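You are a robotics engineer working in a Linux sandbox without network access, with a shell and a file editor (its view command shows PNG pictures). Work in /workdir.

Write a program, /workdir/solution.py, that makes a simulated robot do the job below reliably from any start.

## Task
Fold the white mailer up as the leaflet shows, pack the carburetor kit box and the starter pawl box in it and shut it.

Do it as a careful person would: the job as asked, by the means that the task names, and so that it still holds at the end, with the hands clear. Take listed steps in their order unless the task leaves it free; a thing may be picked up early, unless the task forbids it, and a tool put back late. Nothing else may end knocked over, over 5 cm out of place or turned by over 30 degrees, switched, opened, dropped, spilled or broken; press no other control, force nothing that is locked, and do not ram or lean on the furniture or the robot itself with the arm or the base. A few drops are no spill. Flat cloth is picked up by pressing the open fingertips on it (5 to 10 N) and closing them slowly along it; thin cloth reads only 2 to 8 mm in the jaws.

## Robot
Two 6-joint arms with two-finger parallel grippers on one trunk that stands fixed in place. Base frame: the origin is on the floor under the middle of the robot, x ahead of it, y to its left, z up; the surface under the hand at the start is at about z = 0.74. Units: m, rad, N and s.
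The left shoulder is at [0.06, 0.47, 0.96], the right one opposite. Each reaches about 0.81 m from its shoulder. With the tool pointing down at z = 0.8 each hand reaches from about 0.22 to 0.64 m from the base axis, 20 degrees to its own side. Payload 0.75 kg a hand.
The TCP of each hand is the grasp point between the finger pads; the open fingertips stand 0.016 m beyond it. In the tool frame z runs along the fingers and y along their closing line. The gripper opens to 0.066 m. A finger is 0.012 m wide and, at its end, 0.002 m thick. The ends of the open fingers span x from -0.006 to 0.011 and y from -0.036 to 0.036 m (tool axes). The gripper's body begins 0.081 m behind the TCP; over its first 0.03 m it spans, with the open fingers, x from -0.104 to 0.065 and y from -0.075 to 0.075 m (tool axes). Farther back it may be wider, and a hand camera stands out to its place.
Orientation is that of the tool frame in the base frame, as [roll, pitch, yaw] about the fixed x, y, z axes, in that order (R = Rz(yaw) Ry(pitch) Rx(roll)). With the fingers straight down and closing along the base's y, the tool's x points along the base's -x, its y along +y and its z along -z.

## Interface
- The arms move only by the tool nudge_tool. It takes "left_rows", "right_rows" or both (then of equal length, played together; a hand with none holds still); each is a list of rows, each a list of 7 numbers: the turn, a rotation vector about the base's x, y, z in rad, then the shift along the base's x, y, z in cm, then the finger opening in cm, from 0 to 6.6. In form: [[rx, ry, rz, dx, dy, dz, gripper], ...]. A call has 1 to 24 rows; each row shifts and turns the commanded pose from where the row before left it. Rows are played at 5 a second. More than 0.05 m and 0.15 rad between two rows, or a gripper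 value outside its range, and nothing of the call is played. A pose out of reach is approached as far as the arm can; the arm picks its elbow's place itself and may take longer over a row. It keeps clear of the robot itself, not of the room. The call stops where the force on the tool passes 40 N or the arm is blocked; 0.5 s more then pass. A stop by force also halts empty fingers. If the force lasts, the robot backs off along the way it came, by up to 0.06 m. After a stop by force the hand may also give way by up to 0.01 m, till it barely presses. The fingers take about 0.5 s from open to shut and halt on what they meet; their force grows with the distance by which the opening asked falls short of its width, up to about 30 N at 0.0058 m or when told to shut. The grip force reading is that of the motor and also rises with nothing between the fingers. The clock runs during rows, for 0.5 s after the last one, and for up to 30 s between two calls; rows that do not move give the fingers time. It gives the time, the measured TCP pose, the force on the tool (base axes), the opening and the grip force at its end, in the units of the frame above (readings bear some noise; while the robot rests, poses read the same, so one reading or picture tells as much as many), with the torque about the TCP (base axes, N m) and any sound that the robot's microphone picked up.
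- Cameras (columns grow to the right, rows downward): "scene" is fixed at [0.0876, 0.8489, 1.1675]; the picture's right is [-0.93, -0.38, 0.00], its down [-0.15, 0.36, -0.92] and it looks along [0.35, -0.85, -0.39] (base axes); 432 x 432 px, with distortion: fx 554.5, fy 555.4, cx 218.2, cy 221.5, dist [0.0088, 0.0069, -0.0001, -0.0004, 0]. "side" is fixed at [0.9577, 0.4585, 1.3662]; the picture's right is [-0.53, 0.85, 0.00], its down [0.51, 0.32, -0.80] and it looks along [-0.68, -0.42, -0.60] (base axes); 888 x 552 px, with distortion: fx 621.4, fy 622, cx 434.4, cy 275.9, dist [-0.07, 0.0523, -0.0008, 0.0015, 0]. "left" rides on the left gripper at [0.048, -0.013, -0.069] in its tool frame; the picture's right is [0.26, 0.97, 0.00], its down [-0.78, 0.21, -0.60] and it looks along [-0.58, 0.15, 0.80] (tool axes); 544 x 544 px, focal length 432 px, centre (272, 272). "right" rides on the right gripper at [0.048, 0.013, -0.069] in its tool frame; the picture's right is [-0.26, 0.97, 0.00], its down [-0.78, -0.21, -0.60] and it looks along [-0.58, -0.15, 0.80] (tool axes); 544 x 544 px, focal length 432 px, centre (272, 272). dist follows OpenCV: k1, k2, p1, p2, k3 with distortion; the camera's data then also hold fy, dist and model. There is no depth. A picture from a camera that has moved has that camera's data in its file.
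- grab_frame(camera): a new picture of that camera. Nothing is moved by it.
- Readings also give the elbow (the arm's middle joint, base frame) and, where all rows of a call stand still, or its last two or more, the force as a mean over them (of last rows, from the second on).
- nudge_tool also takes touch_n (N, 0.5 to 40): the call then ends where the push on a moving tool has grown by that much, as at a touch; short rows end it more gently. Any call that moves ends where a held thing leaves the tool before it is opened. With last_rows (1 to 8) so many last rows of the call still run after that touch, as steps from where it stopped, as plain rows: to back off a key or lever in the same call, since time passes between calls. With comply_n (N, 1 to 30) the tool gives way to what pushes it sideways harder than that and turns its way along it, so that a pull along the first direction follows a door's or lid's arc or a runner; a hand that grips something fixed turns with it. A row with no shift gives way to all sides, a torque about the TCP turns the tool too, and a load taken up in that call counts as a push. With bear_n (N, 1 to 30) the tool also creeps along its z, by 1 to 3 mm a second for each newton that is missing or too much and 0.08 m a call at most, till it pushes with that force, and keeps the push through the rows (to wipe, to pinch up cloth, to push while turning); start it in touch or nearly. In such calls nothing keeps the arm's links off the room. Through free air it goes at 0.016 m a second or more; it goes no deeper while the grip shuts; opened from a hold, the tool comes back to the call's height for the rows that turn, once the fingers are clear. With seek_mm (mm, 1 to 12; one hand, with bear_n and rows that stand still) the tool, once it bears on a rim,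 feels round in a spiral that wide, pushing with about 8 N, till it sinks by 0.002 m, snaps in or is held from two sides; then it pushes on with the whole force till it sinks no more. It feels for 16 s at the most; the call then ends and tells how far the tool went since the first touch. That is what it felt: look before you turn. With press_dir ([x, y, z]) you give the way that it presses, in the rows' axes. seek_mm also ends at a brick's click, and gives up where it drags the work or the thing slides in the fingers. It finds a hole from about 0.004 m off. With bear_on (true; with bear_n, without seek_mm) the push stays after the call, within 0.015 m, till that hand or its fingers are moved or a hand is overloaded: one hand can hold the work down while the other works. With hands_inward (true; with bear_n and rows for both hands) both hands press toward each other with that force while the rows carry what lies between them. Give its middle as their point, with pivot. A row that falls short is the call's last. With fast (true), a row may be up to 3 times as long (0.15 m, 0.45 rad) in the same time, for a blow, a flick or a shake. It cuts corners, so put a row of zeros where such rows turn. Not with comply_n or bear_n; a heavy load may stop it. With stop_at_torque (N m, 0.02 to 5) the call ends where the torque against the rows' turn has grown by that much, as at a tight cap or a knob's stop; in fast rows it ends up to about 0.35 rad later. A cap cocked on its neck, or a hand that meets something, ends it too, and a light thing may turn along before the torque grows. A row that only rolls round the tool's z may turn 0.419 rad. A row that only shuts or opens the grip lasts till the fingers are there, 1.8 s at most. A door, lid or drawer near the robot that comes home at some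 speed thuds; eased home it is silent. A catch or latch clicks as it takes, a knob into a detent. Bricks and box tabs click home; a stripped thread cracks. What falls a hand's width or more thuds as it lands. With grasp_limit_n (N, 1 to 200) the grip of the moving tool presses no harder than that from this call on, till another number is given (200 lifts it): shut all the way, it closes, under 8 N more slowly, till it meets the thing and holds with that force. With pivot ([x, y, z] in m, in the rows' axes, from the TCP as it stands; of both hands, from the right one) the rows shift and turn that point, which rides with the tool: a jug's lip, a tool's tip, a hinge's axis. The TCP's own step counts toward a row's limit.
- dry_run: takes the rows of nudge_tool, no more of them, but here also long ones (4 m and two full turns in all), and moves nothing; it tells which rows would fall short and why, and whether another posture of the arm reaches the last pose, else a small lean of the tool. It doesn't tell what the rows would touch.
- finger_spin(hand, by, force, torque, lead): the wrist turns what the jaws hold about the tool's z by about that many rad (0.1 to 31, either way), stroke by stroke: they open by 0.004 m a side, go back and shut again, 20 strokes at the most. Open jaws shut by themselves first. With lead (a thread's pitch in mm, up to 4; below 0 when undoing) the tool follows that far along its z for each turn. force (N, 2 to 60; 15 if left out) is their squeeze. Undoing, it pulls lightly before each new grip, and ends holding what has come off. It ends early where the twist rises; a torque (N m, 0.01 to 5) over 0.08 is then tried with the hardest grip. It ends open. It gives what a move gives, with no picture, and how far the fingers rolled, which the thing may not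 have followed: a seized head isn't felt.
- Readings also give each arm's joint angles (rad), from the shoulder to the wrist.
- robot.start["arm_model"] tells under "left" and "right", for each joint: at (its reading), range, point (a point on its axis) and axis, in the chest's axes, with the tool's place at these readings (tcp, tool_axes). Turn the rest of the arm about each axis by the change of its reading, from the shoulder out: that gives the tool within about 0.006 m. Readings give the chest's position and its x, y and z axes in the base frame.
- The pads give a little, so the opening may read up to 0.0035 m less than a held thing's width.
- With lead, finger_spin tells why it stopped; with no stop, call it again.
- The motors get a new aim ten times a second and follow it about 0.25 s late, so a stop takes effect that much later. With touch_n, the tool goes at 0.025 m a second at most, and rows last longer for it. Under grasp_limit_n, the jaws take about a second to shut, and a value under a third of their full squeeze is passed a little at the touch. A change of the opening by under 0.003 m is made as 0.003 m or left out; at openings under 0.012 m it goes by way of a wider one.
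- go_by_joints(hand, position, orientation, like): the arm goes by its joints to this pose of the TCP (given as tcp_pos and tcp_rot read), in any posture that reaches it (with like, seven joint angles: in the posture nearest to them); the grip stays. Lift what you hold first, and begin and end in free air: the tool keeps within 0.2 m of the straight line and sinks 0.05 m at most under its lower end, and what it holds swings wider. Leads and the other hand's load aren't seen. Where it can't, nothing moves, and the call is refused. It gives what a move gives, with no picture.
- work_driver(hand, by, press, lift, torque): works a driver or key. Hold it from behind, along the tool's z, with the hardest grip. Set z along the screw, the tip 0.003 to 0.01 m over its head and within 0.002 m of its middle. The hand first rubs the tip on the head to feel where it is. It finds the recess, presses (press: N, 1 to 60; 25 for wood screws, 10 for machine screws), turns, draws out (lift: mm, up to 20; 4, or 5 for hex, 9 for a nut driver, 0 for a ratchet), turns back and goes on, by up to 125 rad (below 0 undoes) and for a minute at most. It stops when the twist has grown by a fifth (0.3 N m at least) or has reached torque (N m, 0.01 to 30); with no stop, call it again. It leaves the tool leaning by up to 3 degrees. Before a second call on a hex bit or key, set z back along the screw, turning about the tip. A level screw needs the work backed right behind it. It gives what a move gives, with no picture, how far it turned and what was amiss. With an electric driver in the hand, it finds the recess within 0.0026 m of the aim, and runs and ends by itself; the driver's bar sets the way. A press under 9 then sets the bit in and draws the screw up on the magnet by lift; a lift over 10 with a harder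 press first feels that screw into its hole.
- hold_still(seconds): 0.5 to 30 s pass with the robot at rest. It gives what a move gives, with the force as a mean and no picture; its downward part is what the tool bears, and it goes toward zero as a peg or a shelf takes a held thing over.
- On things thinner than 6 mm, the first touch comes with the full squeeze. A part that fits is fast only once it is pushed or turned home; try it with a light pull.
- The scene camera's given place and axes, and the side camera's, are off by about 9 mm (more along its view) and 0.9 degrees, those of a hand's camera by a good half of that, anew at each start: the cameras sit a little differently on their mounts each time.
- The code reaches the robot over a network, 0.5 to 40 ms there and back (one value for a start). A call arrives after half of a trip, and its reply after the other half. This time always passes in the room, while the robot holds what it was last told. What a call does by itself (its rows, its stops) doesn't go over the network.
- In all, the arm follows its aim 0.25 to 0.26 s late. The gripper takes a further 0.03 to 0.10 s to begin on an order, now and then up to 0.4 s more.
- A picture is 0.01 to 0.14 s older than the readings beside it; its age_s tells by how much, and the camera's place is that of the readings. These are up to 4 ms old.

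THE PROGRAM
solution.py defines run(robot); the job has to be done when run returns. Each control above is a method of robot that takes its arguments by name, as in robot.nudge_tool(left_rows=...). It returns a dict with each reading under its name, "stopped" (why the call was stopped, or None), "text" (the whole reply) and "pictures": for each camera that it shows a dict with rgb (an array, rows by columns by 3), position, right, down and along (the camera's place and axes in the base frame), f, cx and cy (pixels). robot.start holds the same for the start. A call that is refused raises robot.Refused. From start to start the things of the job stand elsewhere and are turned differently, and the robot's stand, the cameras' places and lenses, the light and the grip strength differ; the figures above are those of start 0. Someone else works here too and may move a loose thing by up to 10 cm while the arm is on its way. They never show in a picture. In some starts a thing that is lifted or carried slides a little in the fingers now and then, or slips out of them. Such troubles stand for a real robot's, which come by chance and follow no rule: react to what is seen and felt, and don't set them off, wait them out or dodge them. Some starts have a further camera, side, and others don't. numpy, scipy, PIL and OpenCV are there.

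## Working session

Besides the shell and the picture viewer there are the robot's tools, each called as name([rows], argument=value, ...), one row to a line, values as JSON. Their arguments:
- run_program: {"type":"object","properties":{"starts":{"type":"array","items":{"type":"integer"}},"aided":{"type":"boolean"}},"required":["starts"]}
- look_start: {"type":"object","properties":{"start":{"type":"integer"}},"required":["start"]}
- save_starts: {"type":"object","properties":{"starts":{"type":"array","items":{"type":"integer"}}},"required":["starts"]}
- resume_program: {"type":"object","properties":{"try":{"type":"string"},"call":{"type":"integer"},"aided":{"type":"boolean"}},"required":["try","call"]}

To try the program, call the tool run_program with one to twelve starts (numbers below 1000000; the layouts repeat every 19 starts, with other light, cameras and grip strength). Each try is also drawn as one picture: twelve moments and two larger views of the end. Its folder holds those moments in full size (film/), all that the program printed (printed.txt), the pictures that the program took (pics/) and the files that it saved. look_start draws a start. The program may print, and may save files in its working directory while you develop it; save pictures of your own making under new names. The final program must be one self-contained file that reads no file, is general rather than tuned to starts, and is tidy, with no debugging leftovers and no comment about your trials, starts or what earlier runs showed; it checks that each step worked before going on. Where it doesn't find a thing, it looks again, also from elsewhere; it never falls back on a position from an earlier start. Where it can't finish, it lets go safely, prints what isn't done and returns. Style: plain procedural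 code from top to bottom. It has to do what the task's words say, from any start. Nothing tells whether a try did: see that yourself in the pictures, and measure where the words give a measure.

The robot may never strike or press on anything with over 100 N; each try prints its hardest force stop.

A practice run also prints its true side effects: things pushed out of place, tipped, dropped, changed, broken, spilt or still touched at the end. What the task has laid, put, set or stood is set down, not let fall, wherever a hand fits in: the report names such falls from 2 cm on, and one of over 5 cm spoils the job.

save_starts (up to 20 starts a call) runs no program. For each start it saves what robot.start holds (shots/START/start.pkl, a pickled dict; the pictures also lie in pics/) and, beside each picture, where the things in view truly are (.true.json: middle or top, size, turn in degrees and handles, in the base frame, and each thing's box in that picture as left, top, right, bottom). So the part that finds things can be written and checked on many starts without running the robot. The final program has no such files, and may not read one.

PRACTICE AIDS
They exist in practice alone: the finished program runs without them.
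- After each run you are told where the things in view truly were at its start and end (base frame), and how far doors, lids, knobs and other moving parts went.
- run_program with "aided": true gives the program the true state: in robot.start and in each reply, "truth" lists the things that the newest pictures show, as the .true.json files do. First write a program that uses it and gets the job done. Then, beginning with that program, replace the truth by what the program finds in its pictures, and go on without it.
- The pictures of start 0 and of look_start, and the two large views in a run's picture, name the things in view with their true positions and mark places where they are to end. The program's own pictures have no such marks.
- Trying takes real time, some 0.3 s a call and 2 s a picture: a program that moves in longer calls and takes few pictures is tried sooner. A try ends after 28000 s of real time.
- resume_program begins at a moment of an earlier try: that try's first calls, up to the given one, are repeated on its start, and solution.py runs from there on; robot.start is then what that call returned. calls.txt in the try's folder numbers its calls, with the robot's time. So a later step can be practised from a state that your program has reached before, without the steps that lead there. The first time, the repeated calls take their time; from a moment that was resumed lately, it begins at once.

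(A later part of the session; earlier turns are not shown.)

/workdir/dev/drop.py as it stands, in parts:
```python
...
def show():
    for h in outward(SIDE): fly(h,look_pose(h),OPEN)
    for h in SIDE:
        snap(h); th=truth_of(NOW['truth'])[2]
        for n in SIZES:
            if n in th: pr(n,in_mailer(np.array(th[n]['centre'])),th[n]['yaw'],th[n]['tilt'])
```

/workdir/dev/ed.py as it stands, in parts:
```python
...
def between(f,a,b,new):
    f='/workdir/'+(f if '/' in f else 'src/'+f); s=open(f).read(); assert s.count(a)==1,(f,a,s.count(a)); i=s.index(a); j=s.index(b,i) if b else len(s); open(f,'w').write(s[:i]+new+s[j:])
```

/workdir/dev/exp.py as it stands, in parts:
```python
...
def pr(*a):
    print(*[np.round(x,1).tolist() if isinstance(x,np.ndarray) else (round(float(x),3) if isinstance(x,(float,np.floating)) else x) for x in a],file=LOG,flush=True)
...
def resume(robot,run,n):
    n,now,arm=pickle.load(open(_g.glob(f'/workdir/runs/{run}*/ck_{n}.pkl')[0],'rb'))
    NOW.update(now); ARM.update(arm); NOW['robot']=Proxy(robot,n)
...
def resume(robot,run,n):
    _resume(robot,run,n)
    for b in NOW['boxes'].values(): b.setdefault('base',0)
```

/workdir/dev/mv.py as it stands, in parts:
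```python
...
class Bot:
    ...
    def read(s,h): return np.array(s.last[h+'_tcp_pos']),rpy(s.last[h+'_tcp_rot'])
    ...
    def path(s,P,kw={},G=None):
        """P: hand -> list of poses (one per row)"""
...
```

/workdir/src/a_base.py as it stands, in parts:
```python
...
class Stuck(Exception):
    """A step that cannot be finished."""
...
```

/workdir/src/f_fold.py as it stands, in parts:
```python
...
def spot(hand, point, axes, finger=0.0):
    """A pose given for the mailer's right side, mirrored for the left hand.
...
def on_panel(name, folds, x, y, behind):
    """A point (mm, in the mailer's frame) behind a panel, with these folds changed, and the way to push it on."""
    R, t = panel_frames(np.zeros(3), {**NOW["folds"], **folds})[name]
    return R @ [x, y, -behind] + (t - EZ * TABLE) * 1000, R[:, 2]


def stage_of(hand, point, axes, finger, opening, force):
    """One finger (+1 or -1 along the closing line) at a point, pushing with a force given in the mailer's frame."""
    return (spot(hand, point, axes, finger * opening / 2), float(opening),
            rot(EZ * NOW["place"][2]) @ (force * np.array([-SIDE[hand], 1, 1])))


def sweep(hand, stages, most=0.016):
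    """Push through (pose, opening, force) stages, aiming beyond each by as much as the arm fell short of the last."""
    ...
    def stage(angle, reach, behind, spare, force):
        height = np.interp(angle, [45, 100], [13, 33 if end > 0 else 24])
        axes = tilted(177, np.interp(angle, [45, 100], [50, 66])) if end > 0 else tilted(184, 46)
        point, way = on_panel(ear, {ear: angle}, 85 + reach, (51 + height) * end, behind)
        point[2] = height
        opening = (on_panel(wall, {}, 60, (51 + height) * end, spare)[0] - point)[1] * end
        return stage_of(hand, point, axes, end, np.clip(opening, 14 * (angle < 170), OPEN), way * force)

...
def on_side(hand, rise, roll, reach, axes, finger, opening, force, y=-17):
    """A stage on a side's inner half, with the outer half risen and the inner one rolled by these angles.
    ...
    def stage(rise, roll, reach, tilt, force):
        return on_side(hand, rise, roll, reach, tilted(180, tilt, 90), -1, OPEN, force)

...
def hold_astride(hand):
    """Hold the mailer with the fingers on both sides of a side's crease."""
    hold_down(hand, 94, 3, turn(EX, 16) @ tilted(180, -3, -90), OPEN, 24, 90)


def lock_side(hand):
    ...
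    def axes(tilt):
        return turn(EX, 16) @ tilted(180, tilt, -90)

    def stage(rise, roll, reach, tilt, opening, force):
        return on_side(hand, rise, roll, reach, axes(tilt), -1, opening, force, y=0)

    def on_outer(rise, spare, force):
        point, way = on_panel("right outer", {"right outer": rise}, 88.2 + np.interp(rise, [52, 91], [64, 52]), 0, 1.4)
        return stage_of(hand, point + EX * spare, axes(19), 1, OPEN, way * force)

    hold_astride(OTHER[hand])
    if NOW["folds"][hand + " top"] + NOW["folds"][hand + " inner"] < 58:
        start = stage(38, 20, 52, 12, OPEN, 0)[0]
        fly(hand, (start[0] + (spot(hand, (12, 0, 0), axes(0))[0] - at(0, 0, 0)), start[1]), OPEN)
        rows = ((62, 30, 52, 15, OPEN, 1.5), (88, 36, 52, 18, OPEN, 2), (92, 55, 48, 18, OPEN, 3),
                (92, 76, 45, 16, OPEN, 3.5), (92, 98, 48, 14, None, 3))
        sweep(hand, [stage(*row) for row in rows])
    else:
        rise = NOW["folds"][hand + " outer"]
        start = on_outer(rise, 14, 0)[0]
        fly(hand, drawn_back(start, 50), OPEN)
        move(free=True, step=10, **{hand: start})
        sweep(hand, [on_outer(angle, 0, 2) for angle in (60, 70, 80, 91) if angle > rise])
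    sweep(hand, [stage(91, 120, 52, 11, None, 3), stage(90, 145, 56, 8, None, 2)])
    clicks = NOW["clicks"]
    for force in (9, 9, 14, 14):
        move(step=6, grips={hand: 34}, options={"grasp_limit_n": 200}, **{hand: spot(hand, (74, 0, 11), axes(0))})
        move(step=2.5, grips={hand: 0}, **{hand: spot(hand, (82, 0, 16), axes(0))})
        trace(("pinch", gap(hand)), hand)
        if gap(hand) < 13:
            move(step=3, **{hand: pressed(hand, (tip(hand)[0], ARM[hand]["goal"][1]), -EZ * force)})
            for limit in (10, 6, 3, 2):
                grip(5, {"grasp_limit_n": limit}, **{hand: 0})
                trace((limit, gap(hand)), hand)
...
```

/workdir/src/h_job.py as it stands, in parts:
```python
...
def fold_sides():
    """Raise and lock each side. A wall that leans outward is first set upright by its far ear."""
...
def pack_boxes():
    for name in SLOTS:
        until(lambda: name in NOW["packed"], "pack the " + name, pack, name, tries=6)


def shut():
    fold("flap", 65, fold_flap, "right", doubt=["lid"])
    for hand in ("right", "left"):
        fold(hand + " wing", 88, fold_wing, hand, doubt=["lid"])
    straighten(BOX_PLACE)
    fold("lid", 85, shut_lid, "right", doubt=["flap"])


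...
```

```bash
cd /workdir; cut -c1-220 runs/072_start19/log.txt | tail -130; ls runs/072_start19 | head -40; cat dev/drop.py
```

```text
  66 r:(93,1,110.3) e(2,-0,-2) F[6,-2,1] LFE=99 LBE=99 RT=36 RO=87 RFE=99 RBE=99 front=90 |d 1 2 1 1 t0
  66 r:(73,2,91.7) e(-0,1,-1) F[7,-3,2] RI=7 LFE=99 RT=52 LBE=99 RO=91 RFE=99 RBE=99 front=90 |d 1 2 1 1 t0
  66 r:(70,2,77.1) e(-2,1,2) F[5,-3,2] RT=66 RI=10 LFE=99 LBE=99 RO=90 RFE=99 RBE=99 front=90 |d 1 2 1 1 t0
  66 r:(69,2,57.5) e(-1,-0,1) F[5,-3,3] RT=89 RI=10 LFE=99 RO=91 LBE=99 RFE=99 RBE=99 front=90 back=84 |d 1 2 1 1 t0
  61 r:(69,2,38.3) e(-2,-0,1) F[5,-3,3] RI=32 RT=92 RO=90 RFE=99 LFE=99 LBE=99 RBE=95 front=90 back=84 |d 1 2 1 1 t0
  43 r:(70,2,26.4) e(-3,-0,2) F[5,-3,3] RI=48 RO=89 RFE=94 LFE=99 RT=94 LBE=99 RBE=92 front=90 back=84 |d 1 2 1 1 t0
   TIGHT right ['mv:13'] 8
  ('STUCK', 'injected') RI=64 RO=90 RFE=92 LFE=99 LBE=99 RBE=91 RT=94 front=90 back=85 |d 1 2 1 1 t0
  ('REFUSED', 'left') RI=64 RO=90 RFE=92 LFE=99 LBE=99 RBE=91 RT=94 front=90 back=85 |d 1 2 1 1 t0
GBJ right None
   TIGHT left ['mv:13'] 7
  ('fit', 0.025, np.float64(0.64)) RI=32 LFE=88 RT=55 RFE=89 LBE=99 RO=51 |d -10 -19 1 5 t0
LOOK 574 [344, 9, -85] moved [-19, 10, 5] front=86 back=86 LFE=87 LBE=98 RFE=95 RBE=89 RO=51 RT=81 ERR RI-27 RT+26[0, 0, 0]
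  ('STEP', 'fold the right outer') RI=32 LFE=88 RT=55 RFE=89 LBE=99 RO=51 |d -0 0 1 -0 t0
   TIGHT left ['mv:13'] 2
  66 r:(87,-3,65.5) e(2,1,-2) F[6,-3,1] RI=41 RT=70 LFE=88 LBE=99 RFE=99 RO=65 RBE=100 front=86 back=85 |d 2 2 1 1 t0
  66 r:(78,-3,65.5) e(3,2,-2) F[7,-4,2] RI=39 RT=67 LFE=88 LBE=99 RFE=99 RO=72 RBE=99 front=86 back=85 |d 2 2 1 1 t0
  66 r:(68,-3,66.4) e(4,2,-2) F[7,-4,1] RI=36 RT=61 LFE=88 LBE=99 RFE=99 RO=82 RBE=99 front=86 back=85 |d 2 2 1 1 t0
  66 r:(59,-3,63.2) e(5,2,-2) F[8,-5,2] RI=34 RT=58 LFE=88 LBE=99 RFE=99 RO=91 RBE=99 front=86 back=85 |d 2 2 1 1 t0
  61 r:(67,0,40.8) e(-4,-1,3) F[5,-4,4] RI=63 RT=60 RO=87 LFE=88 RFE=99 LBE=99 RBE=100 front=86 back=85 |d 2 2 1 1 t0
  43 r:(74,3,22.5) e(-0,0,-0) F[5,-3,3] RI=56 RO=89 RFE=90 LFE=88 RT=91 RBE=89 LBE=99 front=86 back=85 |d 2 2 1 1 t0
   TIGHT right ['mv:13'] 4
  ('pinch', 8.5) r:(87,1,12.8) e(5,1,-3) F[-7,4,-5] RO=90 RI=110 RFE=90 LFE=88 LBE=99 RBE=90 RT=71 front=86 back=85 |d 2 2 1 1 t0
SOUND ['heard: click']
  (10, 8.7) r:(87,1,10.9) e(-7,5,9) F[-2,0,12] RO=90 RI=98 RFE=90 LFE=88 LBE=99 RBE=90 RT=82 front=88 back=88 |d 2 2 1 1 t0
  (6, 9.0) r:(87,1,8.2) e(-7,5,6) F[-4,2,6] RO=90 RI=98 RFE=90 LFE=88 LBE=99 RBE=90 RT=82 front=88 back=88 |d 2 2 1 1 t0
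  (3, 9.2) r:(87,-0,6.4) e(-7,4,4) F[-5,3,4] RO=90 RI=98 RFE=90 LFE=88 LBE=99 RBE=90 RT=82 front=88 back=88 |d 2 2 1 1 t0
  (2, 9.2) r:(87,-0,6.1) e(-6,4,4) F[-6,3,4] RO=90 RI=98 RFE=90 LFE=88 LBE=99 RBE=90 RT=82 front=88 back=88 |d 2 2 1 1 t0
  top r:(84,2,72.0) e(-10,11,19) F[-1,0,16] RT=95 LFE=88 LBE=99 RI=85 RO=90 RFE=89 RBE=89 front=89 back=89 |d 2 2 1 1 t0
   TIGHT left ['mv:13'] 6
  out r:(84,2,125.1) e(1,2,2) F[0,-1,-3] RT=95 LFE=88 LBE=99 RI=85 RO=90 RFE=89 RBE=89 front=89 |d -1 1 2 -0 t0
  ('fit', 0.025, np.float64(0.63)) RT=95 LFE=88 RFE=89 RO=90 RI=85 LBE=99 |d -1 1 2 -0 t0
LOOK 611 [344, 9, -85] moved [0, 1, 0] front=89 back=90 LFE=88 LBE=98 RFE=90 RBE=90 RO=90 RT=90 RI=90 ERR [1, 1, 0]
  ('STEP', 'set the mailer straight') RT=95 LFE=88 RFE=89 RO=90 RI=85 LBE=99 |d -0 1 2 0 t0
  2.1 r:(32,-52,47.4) e(0,0,-0) F[-1,1,3] front=89 RFE=90 RT=95 RI=85 RO=90 RBE=90 back=89 LFE=88 LBE=99 |d 0 0 2 0 t0
  slid r:(32,-53,47.5) e(0,-1,-0) F[8,-5,2] front=89 RFE=90 RT=95 RI=85 RO=90 RBE=90 back=89 LFE=88 LBE=99 |d -0 -1 2 -0 t0
  ('fit', 0.025, np.float64(0.62)) RT=95 LFE=88 RFE=90 RO=90 RI=85 RBE=90 front=89 LBE=99 |d -0 -0 2 -0 t0
LOOK 624 [359, 0, -90] moved [-1, 0, 0] front=89 back=89 LFE=87 LBE=98 RFE=90 RBE=90 RO=90 RT=90 RI=90 ERR [1, 0, 0]
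  ('STEP', 'fold the left outer') RT=95 LFE=88 RFE=90 RO=90 RI=85 RBE=90 front=89 LBE=99 |d -0 1 2 -0 t0
  2.5 r:(46,-52,50.2) e(1,1,-1) F[4,-2,0] RFE=90 front=89 RT=95 RI=85 RO=90 RBE=90 back=89 LFE=88 LBE=99 |d 1 1 2 -0 t0
  tipped r:(45,-31,80.0) e(0,0,-1) F[6,-6,1] l:(-220,-10,29.3) e(11,7,-2) F[-3,-4,8] RFE=90 front=89 RT=95 RI=85 RO=90 RBE=90 back=89 |d -0 4 18 -0 t18
  under l:(-185,-15,31.0) e(9,2,1) F[-2,-3,3] RFE=90 front=89 RT=95 RI=85 RO=90 RBE=90 LFE=88 back=89 |d -0 4 18 -0 t18
  down r:(47,-53,50.1) e(-5,5,11) F[1,1,15] l:(-185,-18,50.1) e(9,-1,2) F[0,3,-6] LI=4.3 RFE=90 front=89 RT=95 LT=4.9 RI=85 RO=90 RBE=90 LO=10 LFE=88 back=89 |d 2 -0 2 -0 t0
  66 l:(-172,-16,94.8) e(9,1,7) F[1,3,-6] LI=6 RFE=90 front=89 RT=95 RI=85 RO=90 LT=7 RBE=90 LO=27 back=89 LFE=88 |d 2 -0 2 -0 t0
  66 l:(-152,-24,124.3) e(7,-5,8) F[-1,0,-5] RFE=90 LI=6 front=89 RT=95 RI=85 RO=90 LT=7 RBE=90 back=89 LO=44 LFE=88 |d 2 -0 2 -0 t0
  66 l:(-110,-26,155.3) e(8,-12,12) F[-2,0,-4] RFE=90 front=89 RT=95 LI=6 RI=85 RO=90 RBE=90 LT=7 back=89 |d 2 -0 2 -0 t0
  66 l:(-63,-27,163.9) e(11,-16,15) F[-3,-4,1] RFE=90 front=89 RT=95 LI=6 RI=85 RO=90 RBE=90 LT=7 back=89 |d 2 -0 2 -0 t0
  66 l:(-39,-29,157.7) e(11,-16,17) F[-5,-4,2] RFE=90 front=89 RT=95 LI=13 RI=85 RO=90 RBE=90 LT=19 back=89 |d 2 -0 2 -0 t0
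  66 l:(-20,-29,143.4) e(13,-18,19) F[-5,-4,3] RFE=90 front=89 RT=95 LI=14 RI=85 RO=90 RBE=90 LT=40 back=89 |d 2 -0 2 -0 t0
  66 l:(-12,-29,128.5) e(16,-21,19) F[-4,-3,4] RFE=90 front=89 LI=14 RT=95 RI=85 RO=90 LT=56 RBE=90 LFE=90 |d 2 -0 2 -0 t0
  out l:(-193,-22,160.2) e(0,-5,4) F[2,5,-3] RT=95 RFE=90 front=90 RI=85 RO=90 RBE=90 back=89 LT=25 |d -0 -0 1 -0 t0
  ('fit', 0.025, np.float64(0.64)) RT=95 RO=90 RI=85 LT=25 LFE=90 front=90 LO=38 |d -0 -0 1 -0 t0
LOOK 650 [359, 1, -90] moved [0, 1, 0] front=90 back=90 LFE=90 LBE=98 LO=38 LT=32 RFE=90 RBE=90 RO=90 RT=90 RI=90 ERR [0, -1, 0]
  ('STEP', 'fold the left outer') RT=95 RFE=90 RO=90 RI=85 LT=25 LFE=90 front=90 LO=38 |d 1 0 1 -0 t0
  66 l:(-142,-2,117.5) e(8,-3,4) F[-5,-4,0] RO=90 RI=85 RT=95 LT=35 front=90 LO=65 back=89 LFE=90 LBE=99 |d -0 -4 1 4 t0
  66 l:(-89,-3,110.9) e(9,-6,3) F[-6,-2,2] RO=90 RI=85 RT=95 LT=36 LO=88 LFE=90 LBE=99 front=90 back=89 |d -0 -4 1 4 t0
  66 l:(-70,-2,95.0) e(9,-6,5) F[-6,-3,2] RO=90 RI=85 LI=8 LT=51 RT=95 LO=90 LFE=90 LBE=99 front=90 back=89 |d -0 -4 1 4 t0
  66 l:(-64,-2,78.1) e(13,-7,6) F[-4,-3,3] RO=90 RI=85 LI=11 LT=66 RT=95 LO=90 LFE=90 LBE=99 front=90 back=89 |d -0 -4 1 4 t0
  66 l:(-63,-0,58.2) e(13,-7,4) F[-6,-3,3] RO=90 LI=10 LT=87 RI=85 LO=90 RT=95 LBE=99 LFE=90 front=90 back=89 |d -0 -4 1 4 t0
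  61 l:(-62,-1,43.2) e(10,-3,5) F[-7,-2,4] LI=15 RO=90 RI=85 LT=99 LO=90 LFE=90 LBE=98 RT=95 front=90 back=89 |d -0 -4 1 4 t0
STOPPED stopped in row 3 (left hand): the held thing left the tool; the commanded pose is now the measured o
GBJ left None
GBJ right None
  43 l:(-50,12,42.0) e(28,8,21) F[-2,0,0] LI=33 RI=85 LT=95 RO=90 LO=89 LBE=92 LFE=93 RT=95 front=90 back=89 |d 21 1 1 -0 t0
STOPPED stopped in row 2 (left hand): the held thing left the tool; the commanded pose is now the measured o
  ('REFUSED', 'left') LI=46 RI=85 LO=90 RO=90 LT=99 LBE=93 LFE=93 RT=95 back=89 front=90 |d 21 1 1 -0 t0
GBJ right None
  ('pinch', 34.7) l:(-50,18,39.0) e(24,18,28) F[-1,2,-6] LI=41 RI=85 LT=99 RO=90 LO=90 LBE=93 LFE=93 RT=95 back=89 front=90 |d 23 3 1 -1 t0
STOPPED stopped in row 1 (left hand): the held thing left the tool; the commanded pose is now the measured o
  ('REFUSED', 'left') LT=99 RI=85 LI=40 RO=90 LO=90 LBE=92 LFE=93 RT=95 front=90 back=89 |d 23 4 1 -2 t0
GBJ right None
  ('pinch', 33.4) l:(-50,17,42.9) e(24,17,32) F[-7,-1,7] LT=98 RI=85 LI=39 RO=90 LO=90 LBE=92 LFE=93 RT=95 front=90 back=89 |d 23 4 1 -2 t0
  ('pinch', 33.4) l:(-50,17,42.9) e(24,17,32) F[-7,-1,6] LT=98 RI=85 LI=39 RO=90 LO=90 LBE=92 LFE=93 RT=95 front=90 back=89 |d 23 4 1 -2 t0
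  ('pinch', 33.4) l:(-50,17,42.8) e(24,17,32) F[-5,-2,6] LT=98 RI=85 LI=39 RO=90 LO=90 LBE=92 LFE=93 RT=95 front=90 back=89 |d 23 4 1 -2 t0
STOPPED stopped in row 2 (left hand): the held thing left the tool; the commanded pose is now the measured o
GBJ left None
GBJ right None
   TIGHT right ['mv:13'] 8
  out l:(-55,-20,122.0) e(27,4,24) F[6,4,-2] RT=95 LI=24 RI=85 RO=90 LT=58 front=90 LFE=90 LO=51 back=89 |d 33 -4 1 -1 t0
  ('fit', 0.025, np.float64(0.64)) RT=95 LI=24 RFE=90 RO=90 RI=85 LT=58 front=90 LFE=90 |d 33 -4 1 -1 t0
LOOK 690 [353, -31, -92] moved [-5, -32, -2] front=90 back=90 LFE=93 LBE=90 LO=52 LT=28 LI=55 RFE=90 RBE=90 RO=89 RT=90 RI=90 ERR LI+31 LT-30[1, -1, 1]
  ('STEP', 'fold the left outer') RT=95 LI=24 RO=90 RI=85 LT=58 front=90 LFE=90 LO=51 RFE=90 |d 1 1 1 1 t0
  66 l:(-81,-3,70.4) e(3,2,3) F[-6,-4,3] LI=20 RO=90 RI=85 RFE=90 LT=44 RT=95 LFE=90 LO=70 LBE=90 front=90 back=89 |d -0 2 1 1 t0
  66 l:(-77,-3,68.1) e(2,2,3) F[-7,-3,3] RO=90 LI=19 RI=85 RFE=90 LT=42 RT=95 LFE=90 LO=74 LBE=90 front=90 back=89 |d -0 2 1 1 t0
  66 l:(-64,-3,69.3) e(2,3,4) F[-7,-3,4] RO=90 RI=85 LI=15 RFE=90 LT=32 RT=95 LO=85 LFE=90 LBE=90 front=90 |d -0 2 1 1 t0
  66 l:(-59,-2,65.9) e(-2,4,4) F[-12,-5,6] RO=90 RI=85 LI=12 LT=27 RFE=90 RT=95 LO=90 LFE=90 LBE=90 front=90 |d -0 2 1 1 t0
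  61 l:(-68,3,40.2) e(3,0,3) F[-6,-3,1] RO=90 RI=85 RFE=90 LO=79 LFE=92 LT=41 LI=17 LBE=92 RT=95 front=90 back=89 |d 1 2 1 1 t0
  43 l:(-72,4,34.7) e(1,2,12) F[-18,-11,20] RO=90 RI=85 LO=76 RFE=90 LFE=92 LT=28 LBE=92 LI=35 RT=95 front=90 back=89 |d 1 2 1 1 t0
  ('pinch', 53.8) l:(-77,2,26.7) e(5,2,11) F[4,3,4] RO=90 RI=85 LO=75 LFE=92 RFE=90 LBE=92 LT=37 LI=39 RT=95 front=90 back=89 |d 1 2 2 1 t0
  ('pinch', 53.8) l:(-75,2,26.8) e(7,2,11) F[3,3,5] RO=90 RI=85 LO=76 LFE=92 RFE=90 LBE=92 LT=36 LI=39 RT=95 front=90 back=89 |d 1 2 2 1 t0
  ('pinch', 54.1) l:(-76,2,26.0) e(6,2,10) F[3,4,5] RO=90 RI=85 LO=75 LFE=92 RFE=90 LBE=92 LT=37 LI=39 RT=95 front=90 back=89 |d 1 2 2 1 t0
  ('pinch', 54.1) l:(-77,2,25.5) e(5,2,9) F[3,4,5] RO=90 RI=85 LO=74 LFE=92 RFE=90 LBE=92 LT=38 LI=40 RT=95 front=90 back=89 |d 1 2 2 1 t0
  out l:(-77,-23,102.5) e(5,0,5) F[1,1,-4] LI=20 RT=95 RFE=90 LT=48 RI=85 RO=90 LFE=92 LO=60 LBE=92 front=90 |d 4 1 1 2 t0
  ('fit', 0.025, np.float64(0.64)) LI=20 RT=95 LT=48 RFE=90 LFE=92 RO=90 RI=85 LO=51 |d 4 1 1 2 t0
LOOK 721 [353, -34, -91] moved [0, -3, 1] front=90 back=90 LFE=93 LBE=91 LO=52 LT=20 LI=50 RFE=90 RBE=90 RO=90 RT=90 RI=90 ERR LI+30 LT-28[1, -1, 1]
  ('STEP', 'fold the left outer') LI=20 RT=95 LT=48 RFE=90 LFE=92 RO=90 RI=85 LO=51 |d 0 1 1 1 t0
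  66 l:(-85,-3,67.8) e(-0,1,0) F[-6,-2,1] RO=90 LI=20 RI=85 RFE=90 LT=47 LFE=92 RT=95 LO=68 LBE=92 front=90 back=89 |d -2 3 1 -0 t0
  66 l:(-77,-3,67.4) e(-1,2,1) F[-7,-3,2] RO=90 LI=20 RI=85 RFE=90 LT=41 LFE=92 RT=95 LO=74 LBE=92 front=90 back=89 |d -2 2 1 -0 t0
  66 l:(-66,-3,68.8) e(-0,2,2) F[-7,-3,4] RO=90 RI=85 LI=17 LT=31 RFE=90 RT=95 LFE=92 LO=85 LBE=92 front=90 |d -2 2 1 -0 t0
  66 l:(-60,-2,64.0) e(-4,3,1) F[-12,-5,6] RO=90 RI=85 LI=14 LT=26 RFE=90 LO=90 RT=95 LFE=92 LBE=92 front=90 back=89 |d -2 2 1 -0 t0
  61 l:(-72,3,38.1) e(-0,1,1) F[-6,-4,1] RO=90 RI=85 RFE=90 LFE=92 LO=74 LT=42 LBE=92 LI=18 RT=95 front=90 back=89 |d -1 3 1 -0 t0
  43 l:(-74,3,35.2) e(-3,2,11) F[-18,-10,20] RO=90 RI=85 LO=76 LFE=92 RFE=90 LT=32 LBE=92 LI=31 RT=95 front=90 back=89 |d 0 3 1 -0 t0
   TIGHT left ['mv:13'] 8
  ('pinch', 53.6) l:(-80,2,24.1) e(2,2,8) F[5,4,4] RO=90 RI=85 LFE=92 LO=72 RFE=90 LBE=92 LT=40 LI=40 RT=95 front=90 back=89 |d 0 3 2 -0 t0
   TIGHT left ['mv:13'] 8
  ('pinch', 53.6) l:(-80,1,23.9) e(2,1,8) F[5,1,4] RO=90 RI=85 LFE=92 LO=72 RFE=90 LBE=92 LT=38 LI=42 RT=95 front=90 back=89 |d 0 3 2 -0 t0
  ('pinch', 53.6) l:(-82,1,23.0) e(0,1,7) F[3,4,4] RO=90 LFE=92 RI=85 LO=71 RFE=90 LBE=92 LT=39 LI=43 RT=95 front=90 back=89 |d 0 3 2 -0 t0
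  ('pinch', 53.400000000000006) l:(-81,2,22.8) e(1,2,7) F[4,3,4] RO=90 RI=85 LFE=92 LO=71 RFE=90 LBE=92 LT=38 LI=44 RT=95 front=90 back=89 |d 0 3 2 -0 t0
  out l:(-81,-23,100.6) e(1,1,3) F[0,0,-3] LI=20 RT=95 LT=48 RFE=90 RO=90 RI=85 LFE=92 LO=60 LBE=92 front=90 |d 3 0 1 1 t0
  ('fit', 0.025, np.float64(0.64)) LI=20 RT=95 LT=48 RFE=90 LFE=92 RO=90 RI=85 LO=51 |d 3 0 1 1 t0
LOOK 752 [352, -36, -90] moved [-1, -2, 1] front=90 back=90 LFE=93 LBE=92 LO=52 LT=19 LI=50 RFE=90 RBE=90 RO=90 RT=90 RI=90 ERR LI+30 LT-29[1, -1, 0]
  ('STEP', 'fold the left outer') LI=20 RT=95 LT=48 RFE=90 LFE=92 RO=90 RI=85 LO=51 |d 1 1 1 -0 t0
  66 l:(-84,-4,66.8) e(-0,0,-1) F[-6,-3,2] RO=90 LI=20 RI=85 RFE=90 LT=47 LFE=92 RT=95 LO=68 LBE=92 front=90 back=89 |d -2 3 1 -0 t0
  66 l:(-77,-4,68.5) e(-0,0,1) F[-8,-3,5] RO=90 LI=20 RI=85 RFE=90 LT=41 RT=95 LFE=92 LO=74 LBE=92 front=90 back=89 |d -2 3 1 -0 t0
  66 l:(-65,-4,70.7) e(1,-0,5) F[-8,-4,8] RO=90 LI=21 RI=85 RFE=90 LT=27 RT=95 LFE=92 LO=86 LBE=92 front=90 |d -2 3 1 -0 t0
  66 l:(-60,-3,66.3) e(-3,1,5) F[-15,-7,13] RO=90 RI=85 LI=16 LT=25 RFE=90 RT=95 LO=90 LFE=92 LBE=92 front=90 |d -2 3 1 -0 t0
  61 l:(-72,2,36.7) e(-1,-1,-1) F[-6,-3,2] RO=90 RI=85 LFE=94 RFE=90 LO=72 LT=44 LBE=94 LI=19 RT=95 front=90 back=89 |d 0 3 1 -0 t0
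  43 l:(-74,3,33.9) e(-3,0,8) F[-17,-9,19] RO=90 RI=85 LFE=94 LO=76 RFE=90 LT=33 LBE=94 LI=31 RT=95 front=90 back=89 |d 0 3 1 -0 t0
  ('pinch', 53.1) l:(-82,1,23.8) e(0,1,8) F[3,3,4] RO=90 RI=85 LFE=94 LO=71 RFE=90 LBE=94 LT=40 LI=41 RT=95 front=90 back=89 |d 0 3 2 -0 t0
  ('pinch', 53.400000000000006) l:(-82,1,22.9) e(-0,1,7) F[4,3,5] RO=90 LFE=94 RI=85 LO=70 RFE=90 LBE=94 LT=40 LI=42 RT=95 front=90 back=89 |d 0 3 2 -0 t0
  ('pinch', 53.400000000000006) l:(-82,1,22.8) e(0,1,7) F[4,3,5] RO=90 LFE=94 RI=85 LO=71 RFE=90 LBE=94 LT=39 LI=44 RT=95 front=90 back=89 |d 0 3 2 -0 t0
  ('pinch', 53.400000000000006) l:(-82,1,22.1) e(-0,1,6) F[4,2,3] RO=90 LFE=94 RI=85 LO=70 RFE=90 LBE=94 LT=38 RT=95 LI=45 front=90 back=89 |d 0 3 2 -0 t0
  out l:(-80,-26,99.6) e(2,-3,2) F[1,1,-3] LI=20 RT=95 LT=47 RFE=90 RO=90 RI=85 LFE=94 LO=62 LBE=94 front=90 |d 2 1 1 2 t0
  ('fit', 0.025, np.float64(0.63)) LI=20 LT=47 RT=95 LFE=94 RFE=90 LO=51 RO=90 RI=85 |d 2 1 1 2 t0
LOOK 783 [352, -38, -89] moved [0, -2, 1] front=90 back=90 LFE=95 LBE=93 LO=52 LT=17 LI=51 RFE=90 RBE=90 RO=90 RT=90 RI=90 ERR LI+31 LT-30[1, 0, 1]
FAILED could not fold the left outer
carburetor kit box [-411.6, 104.6, 9.0] -90.0 0
starter pawl box [213.7, 175.4, 10.0] -86.0 0
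carburetor kit box [-411.6, 104.6, 9.0] -90.0 0
starter pawl box [213.7, 175.4, 10.0] -86.0 0
calls.txt
ck_574.pkl
ck_611.pkl
ck_624.pkl
ck_650.pkl
ck_690.pkl
ck_721.pkl
ck_752.pkl
ck_783.pkl
film
film.png
log.txt
pics
printed.txt
solution.py
from exp import *
def dropper(where):
    """where: {name:(x,y,h)}: let the box fall there once"""
    _fly=lib.fly
    def fly2(hand,pose,opening=None):
        name=next((n for n,b in NOW['boxes'].items() if b is NOW['carrying']),None)
        if name in where and in_mailer(pose[0])[2]>80:
            x,y,h=where.pop(name); p=(at(x,y,h),pose[1]); _fly(hand,p); grip(4,{'grasp_limit_n':200},**{hand:66}); dwell(1.5); grip(4,**{hand:0}); pr('DROPPED',name)
            raise Stuck('slip')
        return _fly(hand,pose,opening)
    lib.fly=fly2
def show():
    for h in outward(SIDE): fly(h,look_pose(h),OPEN)
    for h in SIDE:
        snap(h); th=truth_of(NOW['truth'])[2]
        for n in SIZES:
            if n in th: pr(n,in_mailer(np.array(th[n]['centre'])),th[n]['yaw'],th[n]['tilt'])
```

```bash
cd /workdir; cp -r src bak/src_072; cat dev/ed.py; cat dev/lib.py | head -30; python - <<'E'
import re
p='src/f_fold.py'; s=open(p).read()
a=s.index('    def stage(rise, roll, reach, tilt, opening, force):\n        return on_side(hand, rise, roll, reach, axes(tilt)')
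b=s.index('    clicks = NOW["clicks"]\n    for force in (9, 9, 14, 14)')
new='''    def stage(rise, roll, reach, tilt, opening, force):
        roll += rolled * np.interp(roll, [36, 120], [1, 0])
        return on_side(hand, rise, roll, reach, axes(tilt), -1, opening, force, y=0)

    rolled = max(NOW["folds"][hand + " top"] + NOW["folds"][hand + " inner"] - 38, 0)  # beyond a fresh side's roll
    hold_astride(OTHER[hand])
    start = stage(38, 20, 52, 12, OPEN, 0)[0]
    fly(hand, (start[0] + (spot(hand, (12, 0, 0), axes(0))[0] - at(0, 0, 0)), start[1]), OPEN)
    rows = ((62, 30, 52, 15, OPEN, 1.5), (88, 36, 52, 18, OPEN, 2), (92, 55, 48, 18, OPEN, 3),
            (92, 76, 45, 16, OPEN, 3.5), (92, 98, 48, 14, None, 3))
    sweep(hand, [stage(*row) for row in rows])
    sweep(hand, [stage(91, 120, 52, 11, None, 3), stage(90, 145, 56, 8, None, 2)])
'''
open(p,'w').write(s[:a]+new+s[b:])
E
cat > solution.py <<'E'
import sys
sys.path.insert(0,'/workdir/dev')
from drop import *
_move=lib.move; cnt={'pack':0}
def mv(step=15.0,grips=None,**k):
    if step==3 and NOW['carrying']:
        cnt['pack']+=1
        if cnt['pack']==1: raise Stuck('injected')
    return _move(step,grips,**k)
lib.move=mv
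def run(robot):
    resume(robot,'072_start19',690)
    try:
        fold_sides(); pack_boxes(); show(); shut(); pr('DONE')
    except Stuck as e: pr('FAILED',str(e)); show()
E
```

```text
def sub(f,a,b):
    f='/workdir/'+(f if '/' in f else 'src/'+f); s=open(f).read(); assert s.count(a)==1,(f,a,s.count(a)); open(f,'w').write(s.replace(a,b))
def between(f,a,b,new):
    f='/workdir/'+(f if '/' in f else 'src/'+f); s=open(f).read(); assert s.count(a)==1,(f,a,s.count(a)); i=s.index(a); j=s.index(b,i) if b else len(s); open(f,'w').write(s[:i]+new+s[j:])
import glob as _g
for _f in sorted(_g.glob('/workdir/src/[a-y]_*.py')): exec(compile(open(_f).read(),_f,'exec'),globals())
import pickle,json,os,time
np.set_printoptions(suppress=True,linewidth=200,precision=3)
TN={'front wall':'front','back wall':'back','lid':'lid','tuck flap':'flap'}
for _w in SIDE: TN.update({_w+' front ear':_w+' front ear',_w+' back ear':_w+' back ear',_w+' outer wall':_w+' outer',_w+' wall top':_w+' top',_w+' inner wall':_w+' inner',_w+' lid wing':_w+' wing'})
def truth_of(things):
    th={t['name']:t for t in things}; m=th.get('white mailer')
    return (np.array([*m['centre'][:2],np.radians(m['yaw'])]) if m else None),{TN[n[13:]]:t['now'] for n,t in th.items() if 'now' in t},th
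def shot_truth(i):
    return truth_of([t for f in _g.glob(f'/workdir/shots/{i}/pics/*.true.json') for t in json.load(open(f))['things']])
```

resume_program(try="072_start19", call=690, aided=true)

```text
start 19: the program ran to its end; ended at 1489 s after 134 calls; force stops 7, the hardest at 40 N; side effects: none; picture: runs/073_start19/film.png
truly, at the start (base frame, m): white mailer middle [0.302, 0.092, 0.741], turned -75.0 degrees; carburetor kit box middle [0.374, 0.375, 0.749], turned 40.0 degrees; white mailer inside top [0.306, 0.093, 0.743], turned -75.0 degrees; starter pawl box middle [0.335, -0.19, 0.75], turned -77.0 degrees; white mailer left back ear middle [0.356, 0.219, 0.741], turned to 0.0 degrees (shut 90.0, open 0.0); white mailer left inner wall middle [0.25, 0.283, 0.741], turned to -0.0 degrees (shut 90.0, open 0.0); white mailer left wall top middle [0.26, 0.248, 0.741], turned to -0.0 degrees (shut 90.0, open 0.0); white mailer left lid wing middle [0.439, 0.236, 0.741], turned to 0.0 degrees (shut 90.0, open 0.0); white mailer right front ear middle [0.249, -0.034, 0.741], turned to -0.0 degrees (shut 90.0, open 0.0); white mailer left outer wall middle [0.27, 0.211, 0.741], turned to -0.0 degrees (shut 90.0, open 0.0); white mailer right outer wall middle [0.335, -0.026, 0.741], turned to -0.0 degrees (shut 90.0, open 0.0); white mailer right wall top middle [0.345, -0.063, 0.741], turned to -0.0 degrees (shut 90.0, open 0.0); white mailer right inner wall middle [0.354, -0.098, 0.741], turned to -0.0 degrees (shut 90.0, open 0.0); white mailer front wall middle [0.22, 0.07, 0.741], turned to 0.0 degrees (shut 90.0, open 0.0); white mailer right back ear middle [0.412, 0.011, 0.741], turned to 0.0 degrees (shut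 90.0, open 0.0); white mailer back wall middle [0.386, 0.115, 0.741], turned to -0.0 degrees (shut 90.0, open 0.0)
truly, at the end (base frame, m): white mailer middle [0.37, -0.009, 0.741], turned -89.0 degrees; carburetor kit box middle [0.45, 0.375, 0.749], turned -90.0 degrees; white mailer inside top [0.374, -0.009, 0.743], turned -89.0 degrees; starter pawl box middle [0.531, -0.249, 0.75], turned -86.0 degrees; white mailer left inner wall middle [0.368, 0.107, 0.833], turned to 2.5 degrees (shut 90.0, open 0.0); white mailer left lid wing middle [0.421, 0.094, 0.86], turned to 0.0 degrees (shut 90.0, open 0.0); white mailer right lid wing middle [0.424, -0.111, 0.86], turned to 1.1 degrees (shut 90.0, open 0.0); white mailer left wall top middle [0.368, 0.121, 0.799], turned to 58.0 degrees (shut 90.0, open 0.0); white mailer right wall top middle [0.371, -0.094, 0.811], turned to 82.3 degrees (shut 90.0, open 0.0); white mailer tuck flap middle [0.424, -0.009, 0.941], turned to 0.0 degrees (shut 90.0, open 0.0); white mailer left front ear middle [0.34, 0.072, 0.775], turned to 98.7 degrees (shut 90.0, open 0.0); white mailer right front ear middle [0.342, -0.095, 0.775], turned to 89.5 degrees (shut 90.0, open 0.0); white mailer left outer wall middle [0.368, 0.101, 0.769], turned to 51.3 degrees (shut 90.0, open 0.0); white mailer right outer wall middle [0.371, -0.098, 0.776], turned to 89.6 degrees (shut 90.0, open 0.0); white mailer right inner wall middle [0.371, -0.091, 0.778], turned to 97.0 degrees (shut 90.0, open 0.0); white mailer lid middle [0.423, -0.009, 0.86], turned to -0.1 degrees (shut 90.0, open 0.0)
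truly, parts that move: white mailer left back ear turns from 90 (shut) to 0 (open) degrees: 0 at the start, 0 to 111 on the way, 98.9 at the end; white mailer left inner wall turns from 90 (shut) to 0 (open) degrees: -0 at the start, -3.1 to 36.7 on the way, 2.5 at the end; white mailer left wall top turns from 90 (shut) to 0 (open) degrees: -0 at the start, -0 to 99.4 on the way, 58 at the end; white mailer left lid wing turns from 90 (shut) to 0 (open) degrees: 0 at the start, 0 to 0 on the way, 0 at the end; white mailer right front ear turns from 90 (shut) to 0 (open) degrees: -0 at the start, -0 to 99.1 on the way, 89.5 at the end; white mailer left outer wall turns from 90 (shut) to 0 (open) degrees: -0 at the start, -0 to 90.9 on the way, 51.3 at the end; white mailer right outer wall turns from 90 (shut) to 0 (open) degrees: -0 at the start, -0 to 90.6 on the way, 89.6 at the end; white mailer right wall top turns from 90 (shut) to 0 (open) degrees: -0 at the start, -0 to 94.4 on the way, 82.3 at the end
While trying to set the mailer straight: the right hand was stopped on its way.
While trying to fold the left outer: the left hand was held up.
While trying to fold the left outer: the left hand was held up.
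While trying to fold the left outer: the left hand was held up.
While trying to fold the left outer: the left hand was held up.
```

```bash
cd /workdir; cut -c1-220 runs/073_start19/log.txt | head -70; sed -n '685,700p' runs/073_start19/calls.txt | cut -c1-200;  sed -n '1,5p' runs/072_start19/calls.txt | cut -c1-200; wc -l runs/072_start19/calls.txt
```

```text
  ('STEP', 'set the mailer straight') RT=95 LI=24 RO=90 RI=85 LT=58 front=90 LFE=90 LO=51 RFE=90 |d 1 1 1 1 t0
STOPPED stopped in row 6 (right hand): the force on the tool passed its limit at 40 N (the readings are from
  ('STUCK', 'the right hand was stopped on its way') RT=82 RFE=90 RO=90 RI=97 RBE=90 front=90 back=89 LFE=91 LBE=91 |d -129 51 4 15 t2
GBJ left None
GBJ right None
  ('fit', 0.025, np.float64(0.11)) LI=17 front=90 LFE=91 LT=53 RT=82 LO=49 LBE=91 RI=97 |d -138 50 1 14 t0
  ('fit', 0.06, np.float64(0.12)) LI=17 front=90 LFE=91 LT=53 RT=82 LO=49 LBE=91 RI=97 |d -138 50 1 14 t0
  ('fit', 0.13, np.float64(0.65)) LI=17 front=90 LFE=91 LT=53 RT=82 LO=49 LBE=91 RI=97 |d -138 50 1 14 t0
LOOK 702 [408, 104, -79] moved [55, 136, 13] front=89 back=90 LFE=95 LBE=91 LO=49 LT=31 LI=41 RFE=90 RBE=90 RO=90 RT=90 RI=90 ERR LI+24 LT-22[-1, 1, 1]
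  ('STEP', 'set the mailer straight') LI=17 front=90 LFE=91 LT=53 RT=82 LO=49 RFE=90 LBE=91 RI=97 |d -1 -1 1 1 t0
   JOINTS right ['slide_by_wall:425'] [0.2, -0.0, 1.2, -0.8] [1.9, 0.0, 1.7, -0.3]
   JOINTS right ['mv:9'] [0.2, -0.0, 1.6, -0.8] [0.2, -0.0, 1.7, -0.8]
   JOINTS right ['grip:264'] [0.2, -0.0, 1.6, -0.8] [0.2, -0.0, 1.6, -0.8]
  2.1 r:(41,-60,47.4) e(9,-9,-1) F[-8,7,5] front=90 RT=82 RI=97 RO=90 back=89 LFE=91 LBE=91 LO=49 LI=17 |d -1 -8 2 -0 t0
   JOINTS right ['mv:9'] [0.2, -0.0, 1.1, -0.8] [1.3, -0.0, 1.6, -0.6]
  slid r:(24,-48,50.1) e(-8,4,2) F[-9,6,-4] front=90 RT=82 RI=97 RO=90 back=89 LFE=91 LBE=91 LO=49 LI=17 |d -17 5 3 1 t1
  ('fit', 0.025, np.float64(0.64)) LI=17 LT=53 RT=82 LFE=91 RFE=90 LO=48 RO=90 RI=97 |d -17 5 1 -0 t0
LOOK 715 [364, 17, -90] moved [4, 17, 0] front=90 back=90 LFE=91 LBE=90 LO=49 LT=37 LI=34 RFE=90 RBE=90 RO=90 RT=90 RI=90 ERR LI+17 LT-16[0, 0, 0]
  ('STEP', 'set the mailer straight') LI=17 LT=53 RT=82 LFE=91 LO=48 RO=90 RI=97 front=90 RFE=90 |d -0 0 1 -0 t0
  2.1 r:(31,-51,47.7) e(-1,1,-0) F[-7,4,-1] front=90 RFE=90 RT=82 RI=97 RO=90 back=89 LFE=91 LBE=91 LO=48 LI=17 |d 1 1 2 -0 t0
  slid r:(31,-52,47.7) e(-1,-1,-0) F[-9,4,0] front=90 RFE=90 RT=82 RI=97 RO=90 back=89 LFE=91 LBE=91 LO=48 LI=17 |d 1 -0 2 -0 t0
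  ('fit', 0.025, np.float64(0.64)) LI=17 RT=82 LT=53 LFE=91 RFE=90 RO=90 RI=97 LO=48 |d 1 -0 1 -0 t0
LOOK 728 [359, -1, -90] moved [-1, -1, 0] front=90 back=90 LFE=92 LBE=90 LO=48 LT=40 LI=31 RFE=90 RBE=90 RO=90 RT=90 RI=90 ERR LI+14 LT-13[1, 0, 0]
  ('STEP', 'fold the left outer') LI=17 RT=82 LT=53 LFE=91 RFE=90 RO=90 RI=97 LO=48 |d 0 1 1 -0 t0
  66 l:(-120,1,104.8) e(1,0,1) F[-5,-3,1] RO=90 RI=97 RFE=90 LI=17 RBE=90 RT=82 LT=54 LO=60 LFE=91 LBE=91 front=90 |d -3 3 1 -0 t0
  66 l:(-72,3,86.5) e(1,1,1) F[-4,-2,2] RO=90 LI=19 RI=97 RFE=90 RBE=90 LT=67 RT=82 LO=75 LFE=91 LBE=91 |d -3 3 1 -0 t0
  66 l:(-62,8,82.8) e(5,7,13) F[-6,-2,11] RO=90 RI=97 RFE=90 LI=14 RBE=90 LT=91 RT=82 LO=81 LFE=92 LBE=91 |d -3 3 1 -0 t0
  66 l:(-61,10,81.5) e(13,12,30) F[-4,-3,27] RO=90 RI=97 LI=4.4 RFE=90 RBE=90 LT=96 RT=82 LO=82 LFE=93 LBE=91 |d -2 3 1 -0 t0
STOPPED stopped in row 3 (left hand): the force on the tool passed its limit at 40 N (the readings are from 
  ('STUCK', 'the left hand was held up') RO=90 RI=97 RFE=90 LI=10 RBE=90 LT=93 RT=82 LO=85 LFE=105 LBE=100 |d -2 3 1 -0 t0
GBJ left None
GBJ right None
  ('fit', 0.025, np.float64(0.63)) LI=11 LT=55 RT=82 LFE=99 RFE=90 RO=90 LO=51 RI=97 |d -2 3 1 -0 t0
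LOOK 751 [362, 2, -90] moved [2, 2, 0] front=90 back=90 LFE=99 LBE=98 LO=51 LT=45 LI=22 RFE=90 RBE=90 RO=90 RT=90 RI=90 ERR LI+11 LT-10[0, -1, 0]
  ('STEP', 'fold the left outer') LI=11 LT=55 RT=82 LFE=99 RFE=90 RO=90 RI=97 LO=51 |d 1 0 1 0 t0
  66 l:(-124,2,107.3) e(1,1,1) F[-4,-3,1] RO=90 RI=97 RFE=90 LI=12 RT=82 LT=55 LO=59 LFE=99 LBE=99 front=90 back=89 |d -1 1 1 0 t0
  66 l:(-73,2,88.4) e(1,1,0) F[-6,-3,2] RO=90 LI=16 RI=97 RFE=90 LT=68 RT=82 LO=75 LFE=99 LBE=99 front=90 |d -1 1 1 0 t0
  66 l:(-61,4,82.5) e(7,3,10) F[-4,-4,8] RO=90 RI=97 LI=13 RFE=90 LT=91 RT=82 LO=81 LFE=99 LBE=99 front=90 |d -1 1 1 0 t0
  66 l:(-60,8,81.4) e(14,8,26) F[-4,-2,23] RO=90 RI=97 RFE=90 LT=97 RT=82 LO=81 LFE=99 LBE=99 front=90 |d -1 1 1 0 t0
STOPPED stopped in row 4 (left hand): the force on the tool passed its limit at 40 N (the readings are from 
  ('STUCK', 'the left hand was held up') RO=90 RI=97 LI=8 RFE=90 LT=94 RT=82 LO=83 LBE=99 LFE=101 back=89 |d -1 1 1 0 t0
GBJ left None
GBJ right None
  ('fit', 0.025, np.float64(0.63)) LI=10 LT=56 RT=82 LFE=99 RFE=90 LO=51 RO=90 RI=97 |d -0 1 1 0 t0
LOOK 774 [363, 2, -90] moved [1, 1, 0] front=90 back=90 LFE=99 LBE=98 LO=51 LT=49 LI=18 RFE=90 RBE=90 RO=90 RT=90 RI=90 ERR LI+8[0, 0, 0]
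  ('STEP', 'fold the left outer') LI=10 LT=56 RT=82 LFE=99 RFE=90 LO=51 RO=90 RI=97 |d 0 0 1 -0 t0
  66 l:(-123,2,106.5) e(1,1,1) F[-5,-3,1] RO=90 RI=97 RFE=90 LI=10 RT=82 LT=57 LO=60 LFE=99 LBE=99 front=90 back=89 |d -3 2 1 -0 t0
  66 l:(-73,1,88.6) e(1,0,0) F[-5,-3,2] RO=90 LI=14 RI=97 RFE=90 LT=69 RT=82 LO=76 LFE=99 LBE=99 front=90 |d -3 2 1 -0 t0
  66 l:(-59,1,82.9) e(8,-0,10) F[-5,-5,12] RO=90 RI=97 RFE=90 LI=10 LT=93 RT=82 LO=84 LFE=99 LBE=99 front=90 |d -3 2 1 -0 t0
  66 l:(-59,1,81.7) e(17,-1,27) F[-4,-7,26] RO=90 RI=97 RFE=90 LT=98 RT=82 LO=85 LFE=99 LBE=99 front=90 |d -3 2 1 -0 t0
STOPPED stopped in row 4 (left hand): the force on the tool passed its limit at 40 N (the readings are from 
  ('STUCK', 'the left hand was held up') RO=90 RI=97 RFE=90 LI=7 LT=96 RT=82 LO=88 LFE=99 LBE=100 front=90 |d -3 2 1 -0 t0
GBJ left None
GBJ right None
  ('fit', 0.025, np.float64(0.62)) LI=9 RT=82 LT=56 RFE=90 LFE=99 RO=90 RI=97 LO=51 |d 6 2 1 1 t0
LOOK 797 [365, -3, -89] moved [2, -6, 1] front=90 back=90 LFE=99 LBE=98 LO=51 LT=53 LI=14 RFE=90 RBE=90 RO=90 RT=90 RI=90 ERR [0, -1, 0]
  ('STEP', 'fold the left outer') LI=9 RT=82 LT=56 RFE=90 LFE=99 RO=90 RI=97 LO=51 |d 1 0 1 0 t0
  66 l:(-125,0,107.4) e(-0,-0,1) F[-4,-1,1] RO=90 RI=97 RFE=90 LI=10 RT=82 LT=56 LO=59 LFE=99 front=90 LBE=99 back=89 |d -1 1 1 0 t0
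  66 l:(-73,3,90.0) e(1,1,1) F[-5,-3,2] RO=90 RI=97 LI=14 RFE=90 LT=69 RT=82 LO=75 LFE=99 LBE=99 front=90 |d -1 1 1 0 t0
  66 l:(-62,3,82.7) e(6,2,10) F[-5,-4,10] RO=90 RI=97 RFE=90 LI=10 LT=93 RT=82 LO=81 LFE=99 LBE=99 front=90 |d -0 1 1 0 t0
  66 l:(-61,2,81.7) e(13,1,26) F[-8,-7,24] RO=90 RI=97 RFE=90 LT=99 RT=82 LO=81 LFE=99 LBE=99 front=90 |d -0 1 1 0 t0
STOPPED stopped in row 4 (left hand): the force on the tool passed its limit at 40 N (the readings are from 
  ('STUCK', 'the left hand was held up') RO=90 RI=97 RFE=90 LT=99 RT=82 LO=83 LFE=105 LBE=100 front=90 |d -0 1 1 0 t0
GBJ left None
GBJ right None
  ('fit', 0.025, np.float64(0.6)) LT=58 RT=82 RFE=90 LFE=99 RO=90 LO=51 RI=97 |d 5 1 1 1 t0
LOOK 820 [366, -8, -89] moved [1, -5, 1] front=90 back=90 LFE=99 LBE=98 LO=51 LT=56 RFE=90 RBE=90 RO=90 RT=90 RI=90 ERR [0, 0, 0]
FAILED could not fold the left outer
carburetor kit box [-380.9, 92.7, 9.0] -90.0 0
starter pawl box [244.7, 159.9, 10.0] -86.0 0
685 1220.6 s grab_frame
686 1220.8 s grab_frame
687 1220.9 s grab_frame
688 1227.9 s nudge_tool
689 1229.8 s nudge_tool
690 1230.7 s nudge_tool
691 1233.4 s nudge_tool
692 1235.0 s nudge_tool
693 1235.8 s go_by_joints
694 1236.5 s go_by_joints
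695 1238.0 s nudge_tool
696 1240.3 s nudge_tool
697 1245.3 s nudge_tool
698 1248.2 s nudge_tool
699 1248.3 s grab_frame
700 1248.5 s grab_frame
1 2.0 s go_by_joints
2 3.1 s go_by_joints
3 3.1 s grab_frame
4 3.1 s grab_frame
5 4.3 s grab_frame
784 runs/072_start19/calls.txt
```

```bash
cd /workdir; sed -n '568,577p;683,690p' runs/072_start19/calls.txt | cut -c1-200; python - <<'E'
import sys; sys.path.insert(0,'dev')
from ed import *
between('f_fold.py','    rolled = max(NOW["folds"][hand + " top"]','    clicks = NOW["clicks"]\n    for force in (9, 9, 14, 14)','''    def on_outer(rise, spare, force):
        point, way = on_panel("right outer", {"right outer": rise}, 88.2 + np.interp(rise, [52, 91], [64, 52]), 0, 1.4)
        return stage_of(hand, point + EX * spare, axes(19), 1, OPEN, way * force)

    rolled = max(NOW["folds"][hand + " top"] + NOW["folds"][hand + " inner"] - 40, 0)  # beyond a fresh side's roll
    hold_astride(OTHER[hand])
    start = stage(38, 20, 52, 12, OPEN, 0)[0]
    fly(hand, (start[0] + (spot(hand, (12, 0, 0), axes(0))[0] - at(0, 0, 0)), start[1]), OPEN)
    rows = ((62, 30, 52, 15, OPEN, 1.5), (88, 36, 52, 18, OPEN, 2), (92, 55, 48, 18, OPEN, 3),
            (92, 76, 45, 16, OPEN, 3.5), (92, 98, 48, 14, None, 3))
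    stages = [stage(*row) for row in rows]
    if rolled > 12:  # the outer half would lag, so the other finger pushes it up
        stages[2:] = [on_outer(72, 8, 0), on_outer(80, 0, 2), on_outer(91, 0, 2)]
    sweep(hand, stages)
    sweep(hand, [stage(91, 120, 52, 11, None, 3), stage(90, 145, 56, 8, None, 2)])
''')
E
```

```text
568 1028.2 s nudge_tool
569 1032.9 s nudge_tool
570 1033.0 s grab_frame
571 1033.2 s grab_frame
572 1033.4 s grab_frame
573 1033.5 s grab_frame
574 1040.3 s nudge_tool
575 1041.9 s nudge_tool
576 1042.8 s nudge_tool
577 1043.7 s nudge_tool
683 1226.6 s nudge_tool
684 1226.7 s grab_frame
685 1226.8 s grab_frame
686 1227.0 s grab_frame
687 1227.1 s grab_frame
688 1234.1 s nudge_tool
689 1235.7 s nudge_tool
690 1236.6 s nudge_tool
```

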